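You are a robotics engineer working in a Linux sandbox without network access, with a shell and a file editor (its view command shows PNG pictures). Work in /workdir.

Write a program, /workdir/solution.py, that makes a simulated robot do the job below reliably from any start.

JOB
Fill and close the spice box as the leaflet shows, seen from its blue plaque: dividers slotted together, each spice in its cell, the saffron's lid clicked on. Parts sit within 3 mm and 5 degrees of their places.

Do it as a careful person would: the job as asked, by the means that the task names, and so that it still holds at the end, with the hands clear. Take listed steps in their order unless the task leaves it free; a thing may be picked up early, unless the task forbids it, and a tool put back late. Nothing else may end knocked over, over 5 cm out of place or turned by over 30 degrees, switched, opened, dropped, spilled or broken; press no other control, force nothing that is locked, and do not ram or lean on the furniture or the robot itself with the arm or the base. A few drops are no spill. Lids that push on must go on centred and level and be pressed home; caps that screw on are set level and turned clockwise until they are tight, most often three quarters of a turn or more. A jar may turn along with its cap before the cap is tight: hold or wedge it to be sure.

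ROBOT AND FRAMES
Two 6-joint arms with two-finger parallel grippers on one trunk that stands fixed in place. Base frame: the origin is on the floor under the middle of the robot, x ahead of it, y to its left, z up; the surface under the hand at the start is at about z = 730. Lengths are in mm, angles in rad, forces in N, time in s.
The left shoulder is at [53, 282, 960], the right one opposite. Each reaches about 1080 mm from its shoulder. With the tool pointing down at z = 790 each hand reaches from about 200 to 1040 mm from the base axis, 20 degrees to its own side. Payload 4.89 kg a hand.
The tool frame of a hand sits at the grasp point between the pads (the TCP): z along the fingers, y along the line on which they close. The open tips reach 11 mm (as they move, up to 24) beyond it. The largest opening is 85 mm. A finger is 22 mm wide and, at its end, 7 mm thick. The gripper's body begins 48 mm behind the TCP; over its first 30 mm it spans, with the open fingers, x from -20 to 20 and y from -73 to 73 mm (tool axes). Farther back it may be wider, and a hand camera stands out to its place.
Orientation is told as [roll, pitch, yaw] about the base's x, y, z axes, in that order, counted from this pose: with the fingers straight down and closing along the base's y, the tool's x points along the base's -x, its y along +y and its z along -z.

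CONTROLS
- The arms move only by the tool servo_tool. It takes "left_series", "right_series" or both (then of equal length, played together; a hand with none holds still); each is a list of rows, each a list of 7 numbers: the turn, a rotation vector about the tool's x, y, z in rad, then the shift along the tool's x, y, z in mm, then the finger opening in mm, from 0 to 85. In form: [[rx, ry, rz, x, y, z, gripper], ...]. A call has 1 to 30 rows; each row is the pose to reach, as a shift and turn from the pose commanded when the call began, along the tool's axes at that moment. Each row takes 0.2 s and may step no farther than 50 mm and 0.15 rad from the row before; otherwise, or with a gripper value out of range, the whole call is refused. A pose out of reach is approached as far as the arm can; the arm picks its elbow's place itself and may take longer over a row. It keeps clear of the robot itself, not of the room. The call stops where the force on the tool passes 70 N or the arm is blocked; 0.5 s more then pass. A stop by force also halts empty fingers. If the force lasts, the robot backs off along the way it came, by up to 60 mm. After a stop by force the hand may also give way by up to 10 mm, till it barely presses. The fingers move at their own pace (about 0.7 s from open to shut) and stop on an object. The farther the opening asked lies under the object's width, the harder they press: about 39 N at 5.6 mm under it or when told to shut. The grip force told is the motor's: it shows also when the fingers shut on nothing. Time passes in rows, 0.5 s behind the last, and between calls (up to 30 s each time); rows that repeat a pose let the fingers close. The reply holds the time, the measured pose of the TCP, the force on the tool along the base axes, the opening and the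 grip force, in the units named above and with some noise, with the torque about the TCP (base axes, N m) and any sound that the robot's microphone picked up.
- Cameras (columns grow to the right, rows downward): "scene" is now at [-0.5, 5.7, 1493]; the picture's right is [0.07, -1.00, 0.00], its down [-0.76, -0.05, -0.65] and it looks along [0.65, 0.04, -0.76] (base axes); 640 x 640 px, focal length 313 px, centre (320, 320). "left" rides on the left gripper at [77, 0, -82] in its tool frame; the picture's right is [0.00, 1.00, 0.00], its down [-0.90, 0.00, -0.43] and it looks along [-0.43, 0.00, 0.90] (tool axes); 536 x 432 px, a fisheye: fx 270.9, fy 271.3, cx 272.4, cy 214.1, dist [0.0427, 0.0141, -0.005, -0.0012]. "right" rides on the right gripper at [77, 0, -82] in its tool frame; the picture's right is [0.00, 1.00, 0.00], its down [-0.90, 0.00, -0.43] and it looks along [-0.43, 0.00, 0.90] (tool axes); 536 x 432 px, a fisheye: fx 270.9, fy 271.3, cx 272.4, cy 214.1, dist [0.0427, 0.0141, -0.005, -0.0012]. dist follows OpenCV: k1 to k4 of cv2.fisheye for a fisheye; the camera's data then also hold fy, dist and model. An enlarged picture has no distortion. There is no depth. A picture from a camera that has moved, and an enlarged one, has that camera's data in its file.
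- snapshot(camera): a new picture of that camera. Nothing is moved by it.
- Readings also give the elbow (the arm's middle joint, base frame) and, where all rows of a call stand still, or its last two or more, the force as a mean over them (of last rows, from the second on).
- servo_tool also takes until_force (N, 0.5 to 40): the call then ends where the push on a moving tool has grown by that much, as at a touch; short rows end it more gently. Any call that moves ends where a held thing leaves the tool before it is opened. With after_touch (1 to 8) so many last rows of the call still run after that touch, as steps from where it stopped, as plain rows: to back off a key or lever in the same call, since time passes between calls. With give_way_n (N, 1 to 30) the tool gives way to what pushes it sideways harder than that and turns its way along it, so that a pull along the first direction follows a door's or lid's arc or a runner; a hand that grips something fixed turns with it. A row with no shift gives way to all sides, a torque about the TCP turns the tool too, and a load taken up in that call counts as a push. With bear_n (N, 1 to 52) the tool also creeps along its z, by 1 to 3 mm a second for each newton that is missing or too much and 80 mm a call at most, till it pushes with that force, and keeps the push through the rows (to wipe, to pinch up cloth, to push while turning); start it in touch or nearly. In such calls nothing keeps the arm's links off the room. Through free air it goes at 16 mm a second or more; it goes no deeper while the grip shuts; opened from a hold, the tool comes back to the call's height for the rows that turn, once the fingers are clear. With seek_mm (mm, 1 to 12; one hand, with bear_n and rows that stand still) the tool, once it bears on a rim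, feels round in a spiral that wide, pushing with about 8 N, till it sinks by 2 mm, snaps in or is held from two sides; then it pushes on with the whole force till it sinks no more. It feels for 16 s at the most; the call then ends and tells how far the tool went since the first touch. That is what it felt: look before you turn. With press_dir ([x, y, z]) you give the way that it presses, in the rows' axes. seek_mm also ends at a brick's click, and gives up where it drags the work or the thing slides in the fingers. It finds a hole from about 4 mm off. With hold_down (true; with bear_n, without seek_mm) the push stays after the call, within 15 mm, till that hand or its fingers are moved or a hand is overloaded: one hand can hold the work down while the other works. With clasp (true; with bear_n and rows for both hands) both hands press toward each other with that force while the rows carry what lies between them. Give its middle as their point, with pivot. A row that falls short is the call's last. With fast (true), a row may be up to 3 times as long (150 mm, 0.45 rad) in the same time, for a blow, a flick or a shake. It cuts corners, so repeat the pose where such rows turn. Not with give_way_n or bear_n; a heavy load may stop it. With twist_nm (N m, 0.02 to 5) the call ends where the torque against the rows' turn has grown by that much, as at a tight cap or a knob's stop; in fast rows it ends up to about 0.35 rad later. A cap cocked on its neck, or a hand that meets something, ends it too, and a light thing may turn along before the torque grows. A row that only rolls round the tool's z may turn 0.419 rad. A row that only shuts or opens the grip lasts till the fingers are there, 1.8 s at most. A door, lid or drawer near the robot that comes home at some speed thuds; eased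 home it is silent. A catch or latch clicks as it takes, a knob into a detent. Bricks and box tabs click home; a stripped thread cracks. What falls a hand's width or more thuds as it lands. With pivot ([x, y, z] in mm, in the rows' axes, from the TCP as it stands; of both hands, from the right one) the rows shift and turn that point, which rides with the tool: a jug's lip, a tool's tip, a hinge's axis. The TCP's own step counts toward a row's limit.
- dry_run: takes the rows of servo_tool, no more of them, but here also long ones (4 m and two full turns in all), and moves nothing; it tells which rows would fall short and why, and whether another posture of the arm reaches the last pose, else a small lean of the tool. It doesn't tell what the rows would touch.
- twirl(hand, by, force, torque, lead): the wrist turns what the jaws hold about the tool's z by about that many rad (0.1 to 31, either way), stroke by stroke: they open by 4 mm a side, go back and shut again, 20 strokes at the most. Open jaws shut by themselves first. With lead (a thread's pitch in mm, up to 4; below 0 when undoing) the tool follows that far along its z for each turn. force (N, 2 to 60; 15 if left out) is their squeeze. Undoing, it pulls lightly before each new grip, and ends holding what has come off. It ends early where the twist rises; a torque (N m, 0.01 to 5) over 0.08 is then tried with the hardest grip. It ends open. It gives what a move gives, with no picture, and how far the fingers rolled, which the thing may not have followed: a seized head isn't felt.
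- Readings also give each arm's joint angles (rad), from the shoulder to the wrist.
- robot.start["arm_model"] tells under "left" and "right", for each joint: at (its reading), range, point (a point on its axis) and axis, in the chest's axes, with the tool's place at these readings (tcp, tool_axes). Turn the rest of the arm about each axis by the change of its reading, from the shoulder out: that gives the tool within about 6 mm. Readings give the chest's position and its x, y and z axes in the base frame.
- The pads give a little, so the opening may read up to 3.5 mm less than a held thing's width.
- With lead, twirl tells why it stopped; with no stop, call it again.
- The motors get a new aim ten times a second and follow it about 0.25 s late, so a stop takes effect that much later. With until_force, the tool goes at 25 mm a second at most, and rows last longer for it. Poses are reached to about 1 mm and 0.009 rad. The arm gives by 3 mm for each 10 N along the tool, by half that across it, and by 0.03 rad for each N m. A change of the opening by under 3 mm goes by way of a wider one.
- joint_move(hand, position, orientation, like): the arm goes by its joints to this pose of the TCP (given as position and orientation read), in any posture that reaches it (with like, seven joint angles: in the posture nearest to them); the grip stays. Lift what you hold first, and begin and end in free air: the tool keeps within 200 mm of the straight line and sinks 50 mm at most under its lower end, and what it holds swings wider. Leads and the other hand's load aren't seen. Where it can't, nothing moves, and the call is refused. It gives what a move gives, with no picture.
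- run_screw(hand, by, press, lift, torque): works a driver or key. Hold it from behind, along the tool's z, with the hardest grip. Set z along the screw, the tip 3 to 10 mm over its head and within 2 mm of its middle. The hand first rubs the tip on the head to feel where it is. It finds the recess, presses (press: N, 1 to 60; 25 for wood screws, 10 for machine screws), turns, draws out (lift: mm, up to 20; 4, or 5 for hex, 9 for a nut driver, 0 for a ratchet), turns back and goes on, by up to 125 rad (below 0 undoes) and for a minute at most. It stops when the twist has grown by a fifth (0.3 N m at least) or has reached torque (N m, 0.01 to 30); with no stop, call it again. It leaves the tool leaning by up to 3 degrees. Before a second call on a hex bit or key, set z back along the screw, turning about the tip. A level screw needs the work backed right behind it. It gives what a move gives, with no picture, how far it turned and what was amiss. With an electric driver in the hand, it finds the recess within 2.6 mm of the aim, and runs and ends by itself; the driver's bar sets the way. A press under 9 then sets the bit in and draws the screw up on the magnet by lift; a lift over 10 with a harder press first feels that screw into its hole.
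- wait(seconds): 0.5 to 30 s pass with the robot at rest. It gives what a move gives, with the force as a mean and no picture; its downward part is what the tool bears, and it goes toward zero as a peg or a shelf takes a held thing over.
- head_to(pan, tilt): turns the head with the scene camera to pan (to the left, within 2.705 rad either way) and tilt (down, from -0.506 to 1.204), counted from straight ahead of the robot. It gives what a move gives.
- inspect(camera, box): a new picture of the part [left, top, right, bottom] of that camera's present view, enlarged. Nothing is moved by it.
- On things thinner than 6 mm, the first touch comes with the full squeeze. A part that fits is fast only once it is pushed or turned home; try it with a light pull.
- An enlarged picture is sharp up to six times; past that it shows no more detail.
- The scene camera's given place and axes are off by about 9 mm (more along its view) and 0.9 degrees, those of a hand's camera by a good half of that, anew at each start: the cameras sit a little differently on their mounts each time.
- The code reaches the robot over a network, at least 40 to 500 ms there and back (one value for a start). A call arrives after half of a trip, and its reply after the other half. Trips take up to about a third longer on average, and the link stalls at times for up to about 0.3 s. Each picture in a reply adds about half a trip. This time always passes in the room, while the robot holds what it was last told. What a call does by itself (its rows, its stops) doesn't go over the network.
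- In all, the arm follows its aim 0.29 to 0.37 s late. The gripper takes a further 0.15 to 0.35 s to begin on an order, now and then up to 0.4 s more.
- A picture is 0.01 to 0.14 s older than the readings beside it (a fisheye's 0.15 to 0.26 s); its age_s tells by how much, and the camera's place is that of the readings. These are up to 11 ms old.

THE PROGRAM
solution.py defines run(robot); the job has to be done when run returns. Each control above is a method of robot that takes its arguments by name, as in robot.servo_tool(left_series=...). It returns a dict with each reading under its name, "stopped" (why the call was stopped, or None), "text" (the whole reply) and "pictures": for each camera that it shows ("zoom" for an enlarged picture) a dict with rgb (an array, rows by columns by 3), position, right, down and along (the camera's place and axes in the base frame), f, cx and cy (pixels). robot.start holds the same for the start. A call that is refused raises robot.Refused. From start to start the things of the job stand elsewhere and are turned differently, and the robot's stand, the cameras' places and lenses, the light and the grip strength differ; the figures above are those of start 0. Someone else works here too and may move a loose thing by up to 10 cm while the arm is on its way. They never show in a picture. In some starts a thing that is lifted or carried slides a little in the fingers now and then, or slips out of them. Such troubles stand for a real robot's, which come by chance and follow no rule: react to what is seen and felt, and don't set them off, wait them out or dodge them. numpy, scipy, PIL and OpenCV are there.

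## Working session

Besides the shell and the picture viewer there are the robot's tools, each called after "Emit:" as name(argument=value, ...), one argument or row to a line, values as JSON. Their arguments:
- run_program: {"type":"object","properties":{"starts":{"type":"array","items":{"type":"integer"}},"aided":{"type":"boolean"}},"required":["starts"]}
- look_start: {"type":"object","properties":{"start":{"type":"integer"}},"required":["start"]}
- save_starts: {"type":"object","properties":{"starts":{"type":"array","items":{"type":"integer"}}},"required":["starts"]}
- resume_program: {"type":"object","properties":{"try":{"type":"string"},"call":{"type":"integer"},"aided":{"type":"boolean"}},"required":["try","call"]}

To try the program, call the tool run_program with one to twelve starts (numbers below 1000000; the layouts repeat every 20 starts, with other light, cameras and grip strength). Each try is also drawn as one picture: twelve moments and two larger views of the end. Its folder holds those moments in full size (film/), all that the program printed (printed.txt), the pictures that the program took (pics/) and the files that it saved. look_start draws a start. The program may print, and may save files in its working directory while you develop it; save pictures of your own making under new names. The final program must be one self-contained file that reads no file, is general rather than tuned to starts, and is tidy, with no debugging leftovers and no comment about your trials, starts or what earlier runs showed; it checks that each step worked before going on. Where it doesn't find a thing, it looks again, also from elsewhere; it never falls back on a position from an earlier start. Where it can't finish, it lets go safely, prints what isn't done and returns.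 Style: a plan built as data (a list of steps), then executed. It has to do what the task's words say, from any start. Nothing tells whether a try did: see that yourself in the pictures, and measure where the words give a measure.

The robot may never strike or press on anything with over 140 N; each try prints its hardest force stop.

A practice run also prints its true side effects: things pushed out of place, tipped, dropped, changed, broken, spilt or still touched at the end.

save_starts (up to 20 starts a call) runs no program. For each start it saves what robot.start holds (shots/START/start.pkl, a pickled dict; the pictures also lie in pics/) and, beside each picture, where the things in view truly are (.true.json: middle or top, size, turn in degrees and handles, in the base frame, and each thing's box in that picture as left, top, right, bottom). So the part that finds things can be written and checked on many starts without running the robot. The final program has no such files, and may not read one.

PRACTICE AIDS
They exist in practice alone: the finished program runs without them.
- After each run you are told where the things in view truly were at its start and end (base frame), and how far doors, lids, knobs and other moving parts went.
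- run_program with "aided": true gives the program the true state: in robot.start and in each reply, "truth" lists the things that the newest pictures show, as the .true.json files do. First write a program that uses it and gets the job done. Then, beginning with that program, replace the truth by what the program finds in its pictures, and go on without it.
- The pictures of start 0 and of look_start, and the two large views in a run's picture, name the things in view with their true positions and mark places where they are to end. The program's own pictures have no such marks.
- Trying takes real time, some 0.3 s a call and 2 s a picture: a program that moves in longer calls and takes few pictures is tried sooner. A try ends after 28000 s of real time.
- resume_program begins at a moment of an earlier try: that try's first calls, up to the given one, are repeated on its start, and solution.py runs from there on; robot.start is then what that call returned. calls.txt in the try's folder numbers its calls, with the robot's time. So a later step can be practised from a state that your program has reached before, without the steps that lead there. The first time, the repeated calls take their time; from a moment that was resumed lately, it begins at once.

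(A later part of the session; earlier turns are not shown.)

```bash
cd /workdir; for s in 121 122 125 126 128 131; do echo "== $s"; awk '/STEP click the saffron/{f=1} /STEP centre/{f=0} f' runs/038_start$s/dbg.txt | grep "STEP\|COCK\|CHECK\|TROUBLE\|held\|snap\|turning\|close \|pick\|depth" | cut -c1-150 | head -48; done
```

```text
== 121
#472 STEP click the saffron's lid on 0
#478 pick cap [825.21 68.11 742.00] left 0.00 -0.71 0.00
#486 held cap [-0.330 -0.140 11.42]
#494 COCK 5.77 1.61
#498 depth 3.11 off [-0.272 -0.212 3.106 0.0032 -0.0010 -0.0020]
#508 CHECK cap 7.69 False [2.300 6.80 0.0000]
#517 TROUBLE the fingers shut to 33 mm, not 54 mm 
#521 STEP click the saffron's lid on 1
#543 close cap 0.26 0.35 [658.03 75.37 784.73] [0.0426 0.0473 0.998]
#547 pick cap [657.30 77.14 790.73] left -0.71 -0.71 0.00
#555 held cap [-0.547 0.511 12.40]
#561 COCK 3.18 0.10
#567 depth 6.20 off [0.477 -0.485 6.20 -0.0003 -0.0000 -0.0000]
#577 CHECK cap 9.87 False [4.40 -2.800 0.0000]
#586 held cap [-0.343 0.170 11.24]
#597 TROUBLE it did not click on 
#599 STEP click the saffron's lid on 2
#603 pick cap [555.91 -128.49 742.00] left 0.00 -0.71 0.00
#613 held cap [0.282 0.822 11.67]
#620 COCK 3.82 5.35
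#624 depth 3.28 off [-1.031 0.787 3.279 -0.0028 0.0030 -0.0030]
#634    play left 11 {'until_force': 17} None [657.01 74.28 810.61 -0.714 0.0000 0.0010] 16.10 0.10 0.00 (heard: snap)
#636 CHECK cap 0.41 True [-0.400 -0.700 0.0000]
== 122
#450 STEP click the saffron's lid on 0
#456 pick cap [833.50 132.38 742.00] left 0.00 0.28 0.00
#466 held cap [-0.712 0.0125 10.14]
#474 COCK 6.93 5.07
#480 depth 3.16 off [-1.164 -1.139 3.160 0.0029 0.0020 0.0020]
#490 CHECK cap 8.36 False [5.00 -4.00 0.0000]
#501 TROUBLE the fingers shut to 39 mm, not 54 mm 
#505 STEP click the saffron's lid on 1
#533 close cap 0.25 0.43 [510.25 9.73 788.36] [0.191 -0.382 0.904]
#534 turning cap left [510.25 9.73 788.36] [0.191 -0.382 0.904] [510.01 10.21 803.52 -1.106 0.600 0.0000] 76.00 54.00 0.10
#539    play left 5 {} None [511.14 8.61 807.37 -1.112 0.597 -0.0120] 11.00 -0.02 47.30 (heard: snap)
#539 TROUBLE the fingers shut to 47 mm, not 54 mm 
#542 STEP click the saffron's lid on 2
#570 close cap 0.23 0.30 [504.49 26.45 789.50] [-0.0557 0.107 0.993]
#600 close cap 0.24 0.34 [502.82 25.22 785.57] [0.0848 0.0706 0.994]
#604 pick cap [502.94 25.03 791.57] left 0.28 0.28 0.00
#614 held cap [0.951 0.0131 11.44]
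#620 TROUBLE the saffron is not where it should be 
#629 depth 0.22 off [0.205 0.171 0.221 -0.0028 0.0040 0.0000]
#633 STEP click the saffron's lid on 3
#640 CHECK cap -4.56 True [-6.47 2.978 5.57]
#649 held cap [-0.405 1.368 10.27]
#654 TROUBLE the hand met something on its way down 
#663 depth -1.24 off [1.716 -0.861 -1.237 0.0067 0.0000 0.0020]
#667 STEP click the saffron's lid on 4
#695 close cap 0.21 0.24 [506.58 23.81 786.80] [-0.0937 0.0875 0.992]
#725 close cap 0.24 0.39 [507.30 22.41 782.12] [0.0512 0.0798 0.995]
#729 pick cap [506.31 22.31 788.12] left 0.28 0.28 0.00
#738 held cap [-1.092 -1.066 12.51]
#744 TROUBLE the saffron is not where it should be 
#752 depth 1.01 off [0.862 -1.104 1.011 0.0002 0.0040 0.0016]
#756 STEP click the saffron's lid on 5
#763 CHECK cap -0.97 True [0.563 -0.971 2.123]
== 125
#474 STEP click the saffron's lid on 0
#478 pick cap [754.62 143.23 742.00] right 0.00 0.72 0.00
#487 held cap [0.896 -0.344 12.55]
#495 COCK 7.30 4.50
#501 depth 2.91 off [-0.925 1.043 2.911 -0.0009 0.0070 0.0020]
#511 CHECK cap 7.29 False [1.400 -6.10 0.0000]
#523 TROUBLE the fingers shut to 35 mm, not 54 mm 
#527 STEP click the saffron's lid on 1
#549 close cap 0.26 0.43 [593.61 108.10 788.33] [0.0847 -0.315 0.945]
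#550 turning cap left [593.61 108.10 788.33] [0.0847 -0.315 0.945] [592.31 112.92 802.64 -1.308 0.300 0.0000] 76.00 54.00 0.00
#556 held cap [-9.07 -1.068 14.96]
#591 close cap 0.56 0.56 [541.58 -112.09 735.92] [0.0066 0.0096 1.000]
#594 pick cap [541.19 -112.72 742.00] right 0.00 0.73 0.00
#604 held cap [0.905 -1.173 12.30]
#611 COCK 7.20 5.95
#616 depth 2.82 off [-0.236 0.568 2.821 0.0042 -0.0010 -0.0030]
#626 CHECK cap 9.55 False [4.10 7.10 0.0000]
#637 held cap [-0.967 -0.723 12.76]
#649 TROUBLE it did not click on 
#651 STEP click the saffron's lid on 2
#655 pick cap [540.45 -117.34 742.00] left 0.00 0.73 0.00
#665 held cap [-0.0010 0.608 11.29]
#672 COCK 5.91 5.58
#678 depth 3.21 off [1.153 -0.544 3.214 0.0008 0.0020 0.0000]
#688 CHECK cap 9.01 False [5.90 2.000 0.0000]
#698 held cap [0.516 0.421 10.93]
#710 TROUBLE it did not click on 
#712 STEP click the saffron's lid on 3
#716 pick cap [544.26 -111.97 742.00] left 0.00 0.73 0.00
#726 held cap [-0.565 1.289 11.07]
#733 COCK 3.62 2.37
#739 depth 3.20 off [0.946 1.166 3.197 0.0008 -0.0010 0.0000]
#749    play left 11 {'until_force': 17} stopped in row 11 touch [591.19 117.29 810.37 0.729 -0.0020 -0.0040] 2.40 -0.02 0.00 (heard: snap)
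#750 CHECK cap 0.17 True [-0.400 2.600 0.0000]
== 126
#456 STEP click the saffron's lid on 0
#460 pick cap [740.21 35.45 742.00] left 0.00 -0.74 0.00
#470 held cap [0.346 -1.346 9.79]
#478 COCK 5.96 3.06
#483 depth 2.45 off [-0.854 0.369 2.448 -0.0039 -0.0020 0.0030]
#493 CHECK cap 10.43 False [-0.400 -0.700 0.0000]
#504 held cap [-0.400 -1.103 11.54]
#515 TROUBLE it did not click on 
#517 STEP click the saffron's lid on 1
#533 pick cap [468.35 15.23 742.00] left -0.50 -0.74 0.00
#543 held cap [-0.0411 0.0135 10.74]
#550 COCK 3.89 0.75
#556 depth 2.97 off [-0.585 0.753 2.973 0.0068 0.0050 0.0040]
#566 CHECK cap 6.96 False [4.40 4.10 0.0000]
#576 held cap [-1.622 0.691 11.70]
#587 TROUBLE it did not click on 
#589 STEP click the saffron's lid on 2
#593 pick cap [461.47 10.56 742.00] left -0.30 -0.74 0.00
#603 held cap [-0.142 -0.460 11.89]
#610 COCK 5.04 5.06
#616 depth 2.96 off [0.0162 -0.928 2.957 -0.0002 0.0020 0.0090]
#626 CHECK cap 8.71 False [-1.900 -3.700 0.0000]
#637 held cap [-0.142 -0.431 11.11]
#648 TROUBLE it did not click on 
#650 STEP click the saffron's lid on 3
#654 pick cap [462.94 10.00 742.00] left -0.30 -0.74 0.00
#663 held cap [-0.531 0.188 10.74]
#670 COCK 6.98 1.59
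#675 depth 3.07 off [1.217 0.851 3.070 0.0018 -0.0010 -0.0030]
#685 CHECK cap 8.16 False [7.10 3.500 0.0000]
#695 TROUBLE the fingers shut to 45 mm, not 54 mm 
#699 STEP click the saffron's lid on 4
#729 close cap 0.22 0.34 [440.69 202.56 791.22] [0.246 0.288 0.926]
#757 close cap 0.26 0.42 [440.07 201.84 788.23] [0.358 0.383 0.852]
#758 turning cap left [440.07 201.84 788.23] [0.358 0.383 0.852] [435.46 196.90 796.81 0.820 0.300 0.0000] 76.00 54.00 -0.20
#764 held cap [-9.67 0.796 5.49]
#801 close cap 0.54 0.59 [457.54 8.99 735.98] [0.0098 0.0056 1.000]
#805 pick cap [456.56 8.82 742.00] left -0.20 -0.74 0.00
#814 held cap [0.389 -0.545 11.98]
#821 COCK 5.28 0.89
#825 depth 2.88 off [-0.461 0.117 2.876 -0.0038 0.0050 0.0020]
#835    play left 11 {'until_force': 17} stopped in row 10 touch [431.34 190.84 811.01 -0.743 0.0040 0.0000] 1.30 -0.01 0.00 (heard: snap)
#836 CHECK cap 0.81 True [2.000 -0.700 0.0000]
== 128
#466 STEP click the saffron's lid on 0
#472 pick cap [871.10 29.96 742.00] left 0.00 -0.78 -0.10
#482 held cap [0.181 -0.464 13.10]
#490 COCK 6.41 0.02
#495 depth 2.74 off [0.937 1.156 2.735 -0.0017 -0.0000 0.0040]
#505 CHECK cap 9.05 False [4.40 -3.100 0.0000]
#516 held cap [0.491 0.192 10.90]
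#528 TROUBLE it did not click on 
#530 STEP click the saffron's lid on 1
#545 pick cap [483.34 143.93 742.00] left 0.00 -0.78 0.00
#554 held cap [-0.527 0.250 11.74]
#562 COCK 3.31 4.51
#568 depth 2.89 off [-0.0284 1.057 2.894 0.0022 -0.0070 -0.0010]
#578    play left 11 {'until_force': 17} None [715.27 118.76 810.04 -0.783 -0.0020 0.0020] 16.10 0.13 0.00 (heard: snap)
#580 CHECK cap -0.16 True [-2.500 -1.000 0.0000]
== 131
#482 STEP click the saffron's lid on 0
#486 pick cap [574.45 -128.30 742.00] right 0.00 0.58 0.00
#496 held cap [0.590 1.607 10.64]
#503 COCK 6.86 1.47
#509 depth 3.30 off [0.705 -1.138 3.303 -0.0059 -0.0010 0.0030]
#519 CHECK cap 7.99 False [-4.00 4.70 0.0000]
#530 held cap [0.198 0.579 13.16]
#536 TROUBLE the hand met something on its way down 
#543 depth 31.95 off [-0.0127 -0.587 31.95 0.0019 0.0002 0.0012]
#544 depth 30.05 off [-0.313 -0.0868 30.05 0.0019 0.0002 0.0012]
#545 depth 28.95 off [-0.513 0.413 28.95 0.0019 0.0002 -0.0018]
#546 depth 29.05 off [-0.413 0.313 29.05 0.0019 0.0002 0.0012]
#547 depth 28.95 off [-0.413 0.313 28.95 0.0019 0.0002 -0.0018]
#548 depth 29.05 off [-0.0127 0.0132 29.05 0.0019 0.0002 0.0012]
#549 depth 28.95 off [-0.413 0.113 28.95 0.0019 0.0002 0.0012]
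#550 depth 28.95 off [-0.113 -0.0868 28.95 0.0019 0.0002 -0.0018]
#554 STEP click the saffron's lid on 1
#576 close cap 0.33 0.43 [592.18 84.02 793.65] [-0.535 0.175 0.827]
#577 turning cap left [592.18 84.02 793.65] [-0.535 0.175 0.827] [589.88 84.78 805.61 -0.317 -0.200 0.0000] 76.00 54.00 0.40
#584 held cap [1.372 0.0041 10.79]
#618 close cap 0.53 0.55 [547.44 -89.61 735.74] [0.0069 -0.0009 1.000]
#622 pick cap [547.19 -90.10 742.00] right 0.20 0.58 0.00
#632 held cap [-1.231 -0.281 12.70]
#639 COCK 5.43 2.35
#643 depth 15.19 off [0.560 -1.487 15.19 0.0009 0.0030 0.0020]
#645 depth 14.99 off [0.360 1.513 14.99 0.0009 0.0030 0.0020]
#646 depth 14.69 off [0.460 1.613 14.69 0.0009 0.0030 0.0020]
#648 depth 14.79 off [0.860 0.613 14.79 0.0009 0.0030 0.0020]
#649 depth 14.29 off [1.060 1.013 14.29 0.0009 0.0030 0.0020]
#651 depth 14.29 off [-0.0395 -0.287 14.29 0.0009 0.0030 0.0020]
#652 depth 13.19 off [0.160 0.113 13.19 0.0009 0.0030 0.0020]
#653 depth 12.29 off [0.360 -0.187 12.29 0.0009 0.0030 0.0020]
#654 TROUBLE it does not go in 
#663 depth 0.79 off [-0.931 0.383 0.788 -0.0024 0.0016 0.0020]
#667 STEP click the saffron's lid on 2
#671 pick cap [544.16 -89.65 742.00] right 0.20 0.58 0.00
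#681 held cap [0.388 0.234 11.19]
#688 COCK 4.34 4.25
#693 depth 14.89 off [-0.411 0.0002 14.89 0.0033 -0.0030 -0.0030]
#694 depth 13.69 off [0.589 -0.500 13.69 0.0033 -0.0070 -0.0030]
#695 depth 13.69 off [0.489 -0.700 13.69 0.0033 -0.0050 -0.0030]
#696 depth 13.49 off [0.289 -0.700 13.49 0.0023 -0.0050 -0.0030]
#697 depth 13.39 off [0.389 -0.700 13.39 0.0033 -0.0050 -0.0030]
#698 depth 13.39 off [0.189 -0.900 13.39 0.0013 -0.0030 -0.0030]
#699 depth 13.39 off [0.389 -1.400 13.39 0.0013 -0.0030 -0.0030]
#701 depth 13.69 off [0.0890 1.300 13.69 0.0033 -0.0050 -0.0030]
#702 TROUBLE it does not go in 
#710 depth -0.82 off [-0.850 0.227 -0.824 0.0050 -0.0064 0.0012]
```

```bash
cd /workdir && awk '/STEP click the saffron/{f=1} /lid on 2/{f=0} f' runs/038_start131/dbg.txt | grep -v "square\|guess" | cut -c1-170 | head -150
```

```text
#482 STEP click the saffron's lid on 0
#483    play right 7 {} None [576.00 -5.05 903.56 -0.0020 -0.0050 0.0020] -0.60 -0.03 85.20 
#484    play right 27 {'until_force': 4} None [589.40 -128.35 938.26 0.0000 -0.0050 0.0020] 0.20 0.03 85.20 
#485    play right 2 {} None [589.40 -128.25 938.26 0.0000 -0.0050 0.0000] -0.90 -0.04 85.20 
#486    disc [574.45 -128.30 742.00 26.98] (0.97)
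#486 pick cap [574.45 -128.30 742.00] right 0.00 0.58 0.00
#487    play right 22 {'until_force': 4} None [573.15 -129.06 830.11 0.0000 -0.0050 0.0000] -0.10 0.03 85.20 
#488    play right 2 {} None [573.25 -129.06 830.21 0.0000 -0.0050 0.0000] -0.20 -0.04 85.20 
#489    centre [574.45 -128.30 742.00] [0.400 0.400 0.0000] 0.95
#490    play right 1 {} None [573.17 -129.01 830.14 0.0000 -0.0050 0.0000] 0.20 -0.04 66.40 
#491    play right 12 {'until_force': 4} None [574.47 -126.71 771.14 0.0000 -0.0050 0.0000] 0.10 -0.03 66.40 
#492    play right 2 {} None [574.47 -126.81 771.14 0.0000 -0.0050 0.0000] 0.60 -0.04 66.40 
#493    play right 3 {} None [573.97 -127.91 770.14 0.0000 0.0030 0.0000] 0.30 -0.03 66.40 
#494    play right 3 {} None [574.37 -128.51 769.14 0.0000 0.0030 0.0000] -0.30 -0.03 66.40 
#495    play right 5 {'until_force': 4} None [575.27 -129.61 752.54 0.0000 0.0030 0.0000] -0.10 -0.05 66.40 
#496    play right 5 {} None [575.47 -129.51 752.64 0.0000 0.0030 0.0000] -0.20 -0.02 54.40 
#496 held cap [0.590 1.607 10.64]
#497    play right 7 {} None [574.57 -126.81 825.64 0.0000 0.0030 0.0000] -0.30 0.04 54.40 
#498    play right 1 {} None [574.67 -127.81 841.44 0.0000 0.0030 0.0000] -0.50 0.02 54.40 
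#499    play right 14 {} None [603.07 84.29 842.04 0.583 0.0050 -0.0040] 1.00 -0.03 54.40 
#501    play right 8 {} None [654.02 116.50 859.60 0.583 0.0050 -0.0040] -0.90 0.02 54.40 
#502    centre [604.94 83.02 783.00] [-0.800 -0.500 0.0000] 0.97
#503 COCK 6.86 1.47
#504    play right 7 {} None [602.10 90.80 857.64 0.583 0.0050 -0.0040] 0.30 0.02 54.40 
#505    play right 8 {} None [600.40 89.50 821.54 0.583 0.0050 -0.0040] -0.50 -0.00 54.40 
#506    play right 3 {} None [600.40 89.60 821.54 0.583 0.0050 -0.0040] 0.20 -0.02 54.40 
#507    play right 3 {} None [601.70 88.80 821.64 0.574 0.0020 0.0050] -0.10 -0.02 54.40 
#508    play right 15 {'until_force': 3.0} None [600.90 88.10 808.24 0.574 0.0020 0.0050] -0.30 -0.00 54.40 
#509    play right 12 {'until_force': 4} stopped in row 5  touch [602.20 87.80 805.94 0.574 0.0020 0.0030] 0.90 -0.03 54.40 
#509 depth 3.30 off [0.705 -1.138 3.303 -0.0059 -0.0010 0.0030]
#510    play right 11 {'until_force': 15} None [602.80 88.30 803.74 0.573 -0.0030 0.0000] 13.40 0.07 55.00 
#511    play right 5 {} None [602.70 88.30 804.04 0.573 -0.0030 -0.0020] 0.00 -0.02 66.90 
#512    play right 1 {} None [601.10 89.20 813.04 0.573 -0.0030 -0.0020] 0.00 0.01 66.90 
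#513    play right 4 {} None [602.20 88.10 840.24 0.573 -0.0030 -0.0020] -0.30 -0.01 66.90 
#514    play right 4 {} None [605.40 81.50 839.34 0.572 0.0050 0.0020] 0.20 0.02 85.20 
#515    centre [604.14 82.52 786.00] [-3.200 5.20 0.0000] 0.65
#516    play right 4 {} None [602.50 87.55 825.89 0.572 0.0050 0.0040] 0.70 -0.02 85.20 
#517    play right 5 {} None [602.50 87.55 825.89 0.572 0.0050 0.0040] 0.20 0.03 0.00 
#518    play right 24 {'until_force': 3} stopped in row 13 touch [602.30 86.65 818.19 0.572 0.0050 0.0020] 1.70 0.05 0.00 
#519    play right 1 {} None [602.20 85.45 825.29 0.572 0.0050 0.0040] 0.60 0.02 0.00 
#519 CHECK cap 7.99 False [-4.00 4.70 0.0000]
#520    play right 9 {} None [600.10 87.05 980.79 0.572 0.0040 0.0040] -0.40 0.01 0.00 
#521    play right 19 {} None [474.90 -451.15 1059.79 0.0030 0.0030 0.0040] 0.70 -0.01 84.80 
#522    play left 17 {} None [667.41 81.24 916.88 -0.0020 0.147 0.0050] 0.20 -0.02 85.10 
#524    play left 10 {} None [601.72 80.99 839.05 0.574 -0.0060 0.0020] -0.10 -0.00 84.50 
#525    play left 1 {} None [601.72 80.99 839.05 0.574 -0.0060 0.0040] -0.50 -0.02 76.00 
#526    play left 6 {'until_force': 4} None [601.22 81.39 813.55 0.574 -0.0040 0.0040] -0.40 0.04 76.00 
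#527    play left 2 {} None [601.32 81.39 813.65 0.574 -0.0060 0.0040] -0.20 -0.01 76.00 
#528    play left 3 {} None [605.82 81.89 813.75 0.574 0.0070 -0.0020] 0.40 0.00 76.00 
#529    play left 5 {'until_force': 4} None [606.22 81.09 796.15 0.574 0.0070 -0.0020] -0.70 0.03 76.00 
#530    play left 5 {} None [606.12 81.79 799.15 0.573 -0.0020 0.0080] 6.70 0.00 54.10 
#530 held cap [0.198 0.579 13.16]
#531    play left 8 {} None [606.32 82.39 859.35 0.574 0.0000 -0.0020] -0.10 -0.00 54.10 
#532 landing [554.93 -90.79 749.38 -2.401 0.0000 0.0000]
#533    play left 20 {} None [560.42 -62.61 858.35 -1.883 0.0030 0.0040] -1.40 -0.00 54.10 
#534    play left 8 {} None [552.22 -91.61 857.95 -2.402 0.0040 0.0000] -1.10 -0.00 54.10 
#535    play left 1 {} None [552.22 -91.61 857.95 -2.402 0.0040 0.0000] -0.30 0.04 54.10 
#536    play left 20 {'until_force': 4} stopped in row 15 touch [551.72 -93.01 795.25 -2.402 0.0040 0.0000] -1.00 -0.01 54.10 
#536 TROUBLE the hand met something on its way down 
#537    play left 5 {} None [551.12 -92.81 867.65 -2.402 0.0040 0.0000] -1.00 -0.03 54.10 
#538    play left 20 {} None [596.72 50.39 866.85 0.0570 0.0030 -0.0020] 0.00 0.01 54.10 
#539    play left 8 {} None [606.32 81.39 867.55 0.574 0.0050 -0.0020] -0.50 -0.01 54.10 
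#540    play left 1 {} None [606.32 81.29 867.55 0.574 0.0050 -0.0020] -1.10 0.03 54.10 
#541    play left 8 {} None [605.52 81.29 838.55 0.574 0.0050 -0.0020] -0.90 -0.00 54.10 
#542    play left 3 {} None [609.42 82.89 837.35 0.583 0.0050 -0.0020] -1.10 0.01 54.10 
#543    play left 13 {'until_force': 2.0} stopped in row 10 touch [609.02 82.39 829.15 0.583 0.0050 -0.0020] -0.30 -0.03 54.10 
#543 depth 31.95 off [-0.0127 -0.587 31.95 0.0019 0.0002 0.0012]
#544    play left 14 {'bear_n': 2.0} None [608.72 82.89 827.25 0.583 0.0050 -0.0020] 2.20 0.05 54.10 
#544 depth 30.05 off [-0.313 -0.0868 30.05 0.0019 0.0002 0.0012]
#545    play left 14 {'bear_n': 2.0} None [608.52 83.39 826.15 0.583 0.0050 -0.0050] 2.90 0.02 54.10 
#545 depth 28.95 off [-0.513 0.413 28.95 0.0019 0.0002 -0.0018]
#546    play left 14 {'bear_n': 2.0} None [608.62 83.29 826.25 0.583 0.0050 -0.0020] 0.00 -0.01 54.10 
#546 depth 29.05 off [-0.413 0.313 29.05 0.0019 0.0002 0.0012]
#547    play left 14 {'bear_n': 2.0} None [608.62 83.29 826.15 0.583 0.0050 -0.0050] 2.10 0.01 54.10 
#547 depth 28.95 off [-0.413 0.313 28.95 0.0019 0.0002 -0.0018]
#548    play left 14 {'bear_n': 2.0} None [609.02 82.99 826.25 0.583 0.0050 -0.0020] 0.90 0.04 54.10 
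#548 depth 29.05 off [-0.0127 0.0132 29.05 0.0019 0.0002 0.0012]
#549    play left 14 {'bear_n': 2.0} None [608.62 83.09 826.15 0.583 0.0050 -0.0020] 0.00 -0.01 54.10 
#549 depth 28.95 off [-0.413 0.113 28.95 0.0019 0.0002 0.0012]
#550    play left 14 {'bear_n': 2.0} None [608.92 82.89 826.15 0.583 0.0050 -0.0050] 3.30 0.03 54.10 
#550 depth 28.95 off [-0.113 -0.0868 28.95 0.0019 0.0002 -0.0018]
#551    play left 14 {'bear_n': 2.0} None [608.82 83.09 826.05 0.583 0.0050 -0.0030] 1.90 -0.01 54.10 
#552    play left 5 {} None [608.82 83.39 825.35 0.583 0.0050 -0.0030] 0.30 -0.01 64.80 
#553    play left 4 {} None [608.62 84.49 855.15 0.583 0.0050 -0.0050] 0.00 -0.04 65.20 
#554    play left 1 {} None [609.12 83.69 879.55 0.583 0.0050 -0.0050] 0.30 -0.03 65.20 
#554 STEP click the saffron's lid on 1
#555    play left 10 {} None [666.12 82.19 916.85 -0.0020 0.148 -0.0020] 0.20 0.04 85.10 
#557    play left 9 {} None [610.50 -48.39 882.62 0.0000 -0.0020 0.0040] -0.30 0.01 84.80 
#559    play left 8 {} None [671.70 16.13 867.63 0.0000 0.197 0.0000] 0.20 -0.01 85.30 
#561    play left 8 {} None [577.35 81.37 883.73 0.0000 0.0020 0.0030] 0.20 0.02 84.90 
#563    play left 8 {} None [671.95 148.63 866.39 -0.0020 0.197 0.0020] 0.40 -0.02 85.40 
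#565    play left 8 {} None [609.53 210.96 881.79 -0.0020 0.0020 0.0010] 0.90 -0.01 84.80 
#567    play left 12 {} None [593.74 -47.30 881.66 -0.0020 0.0020 0.0010] 0.40 0.03 84.80 
#569    play left 8 {} None [656.15 18.13 868.43 -0.0040 0.199 0.0000] -0.40 0.00 84.80 
#571    play left 8 {} None [564.41 83.60 881.40 -0.0020 0.0000 -0.0020] 0.00 0.05 85.00 
#573    play left 8 {} None [657.31 149.74 868.76 -0.0040 0.197 0.0040] -0.90 -0.01 85.00 
#575    play left 8 {} None [594.65 213.71 884.29 -0.0030 0.0020 0.0020] 0.50 0.01 84.80 
#576 close cap 0.33 0.43 [592.18 84.02 793.65] [-0.535 0.175 0.827]
#576    odds 0.83
#577 turning cap left [592.18 84.02 793.65] [-0.535 0.175 0.827] [589.88 84.78 805.61 -0.317 -0.200 0.0000] 76.00 54.00 0.40
#578    play left 9 {} None [565.73 90.06 911.30 -0.323 -0.199 0.0000] -0.30 0.00 75.80 
#579    play left 15 {'until_force': 4} None [578.63 85.76 839.40 -0.323 -0.199 0.0000] -0.30 -0.01 75.80 
#580    play left 2 {} None [578.63 85.86 839.40 -0.323 -0.199 0.0000] -1.00 0.04 75.80 
#581    play left 3 {} None [582.33 87.46 840.70 -0.314 -0.199 0.0000] 0.50 -0.03 75.80 
#582    play left 3 {} None [583.43 87.56 839.60 -0.314 -0.199 0.0000] 0.10 -0.01 75.80 
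#583    play left 19 {'until_force': 2} None [591.53 84.26 804.50 -0.314 -0.199 0.0000] 1.00 -0.04 75.80 
#584    play left 5 {} None [591.43 84.26 804.50 -0.316 -0.199 0.0000] -1.00 -0.01 53.50 
#584 held cap [1.372 0.0041 10.79]
#585    play left 8 {} None [591.73 84.46 863.40 -0.316 -0.199 0.0000] 0.10 0.02 53.50 
#586 landing [551.05 -94.35 745.44 -2.401 0.400 0.0000]
#587    play left 22 {} None [548.23 -96.34 863.10 -2.402 -0.199 -0.0030] 0.60 0.01 53.50 
#588    play left 7 {} None [547.63 -95.24 863.80 -2.405 0.402 0.0020] 0.20 0.04 53.50 
#589    play left 22 {'until_force': 4} None [547.93 -93.44 756.90 -2.405 0.402 0.0020] -1.10 -0.02 53.50 
#590    play left 2 {} None [547.83 -93.54 757.00 -2.405 0.402 0.0020] 0.40 0.01 53.50 
#591    play left 25 {'until_force': 1.5} stopped in row 5  touch [547.43 -93.64 754.50 -2.405 0.402 0.0000] -0.30 -0.01 53.50 
#592    play left 5 {} None [547.63 -94.64 754.30 -2.405 0.402 0.0000] 0.80 -0.02 65.00 
#593    play left 6 {} None [529.63 -110.34 807.80 -2.405 0.402 0.0020] 0.10 -0.03 65.00 
#594    play left 5 {} None [530.63 -110.94 879.70 -2.405 0.402 0.0000] 0.30 -0.01 65.00 
#595    play left 6 {} None [530.63 -111.44 878.90 -2.407 0.0000 -0.0030] 0.40 0.00 65.00 
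#596    play left 7 {} None [530.33 -110.44 977.50 -2.407 0.0000 -0.0030] -1.00 -0.01 65.00 
#597    play left 24 {} None [469.53 469.96 1060.80 -0.0050 -0.0040 0.0030] 0.10 -0.00 85.40 
#598    play right 13 {} None [567.00 -221.35 883.49 0.0030 0.0030 0.0040] 0.00 0.02 84.80 
#600    play right 8 {} None [629.48 -154.70 869.30 0.0030 0.199 0.0050] -1.00 -0.01 84.80 
#602    play right 8 {} None [534.64 -92.09 882.35 0.0040 0.0020 0.0000] -0.50 0.02 84.80 
#604    play right 8 {} None [627.33 -24.82 872.57 0.0040 0.199 0.0050] 0.40 0.00 84.80 
#606    play right 8 {} None [563.79 39.47 884.46 0.0030 0.0050 0.0030] 0.10 -0.03 84.80 
#608    play right 12 {} None [557.96 -219.05 883.87 0.0030 0.0050 0.0030] 0.60 0.03 84.80 
#610    play right 8 {} None [620.49 -155.23 869.83 0.0040 0.202 0.0050] 0.00 -0.04 84.80 
#613    play right 8 {} None [527.64 -90.84 883.59 0.0040 0.0070 0.0030] 0.20 0.01 84.80 
#615    play right 8 {} None [619.21 -24.42 870.56 0.0040 0.201 0.0050] 0.50 0.03 84.80 
#617    play right 8 {} None [558.29 38.36 884.40 0.0030 0.0020 0.0050] -0.90 0.02 84.80 
#618 close cap 0.53 0.55 [547.44 -89.61 735.74] [0.0069 -0.0009 1.000]
#618    odds 1.00
#619    play right 4 {} None [558.14 32.30 886.85 0.202 0.0020 0.0060] 0.10 0.01 84.80 
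#620    play right 27 {'until_force': 4} None [567.94 -86.20 938.05 0.201 0.0020 0.0060] 0.10 0.02 84.80 
#621    play right 2 {} None [567.94 -86.20 938.05 0.201 0.0020 0.0060] 0.60 -0.01 84.80 
#622    disc [547.19 -90.10 742.00 26.83] (1.00)
#622 pick cap [547.19 -90.10 742.00] right 0.20 0.58 0.00
#623    play right 22 {'until_force': 4} None [550.23 -89.48 831.28 0.201 0.0010 0.0050] -0.20 0.02 84.80 
#624    play right 2 {} None [550.23 -89.48 831.48 0.201 0.0010 0.0070] -0.40 -0.01 84.80 
#625    centre [547.19 -90.10 742.00] [0.400 0.400 0.0000] 0.95
#626    play right 1 {} None [550.24 -89.45 831.50 0.201 0.0010 0.0070] -0.40 -0.01 66.60 
#627    play right 12 {'until_force': 4} None [551.54 -90.55 771.40 0.201 0.0010 0.0070] 0.50 -0.01 66.60 
#628    play right 2 {} None [551.44 -90.55 771.50 0.201 0.0010 0.0070] -0.60 -0.01 66.60 
#629    play right 3 {} None [547.94 -88.75 769.60 0.201 0.0010 -0.0020] -0.50 -0.04 66.60 
#630    play right 3 {} None [546.94 -90.05 769.70 0.201 0.0010 -0.0020] -0.30 -0.03 66.60 
#631    play right 5 {'until_force': 4} None [546.34 -89.55 754.70 0.201 0.0010 -0.0020] -0.60 -0.01 66.60 
#632    play right 5 {} None [546.34 -89.65 754.70 0.201 0.0010 -0.0020] 0.20 -0.01 54.60 
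#632 held cap [-1.231 -0.281 12.70]
#633    play right 7 {} None [546.94 -89.95 827.30 0.201 0.0010 -0.0030] 0.30 -0.02 54.60 
```

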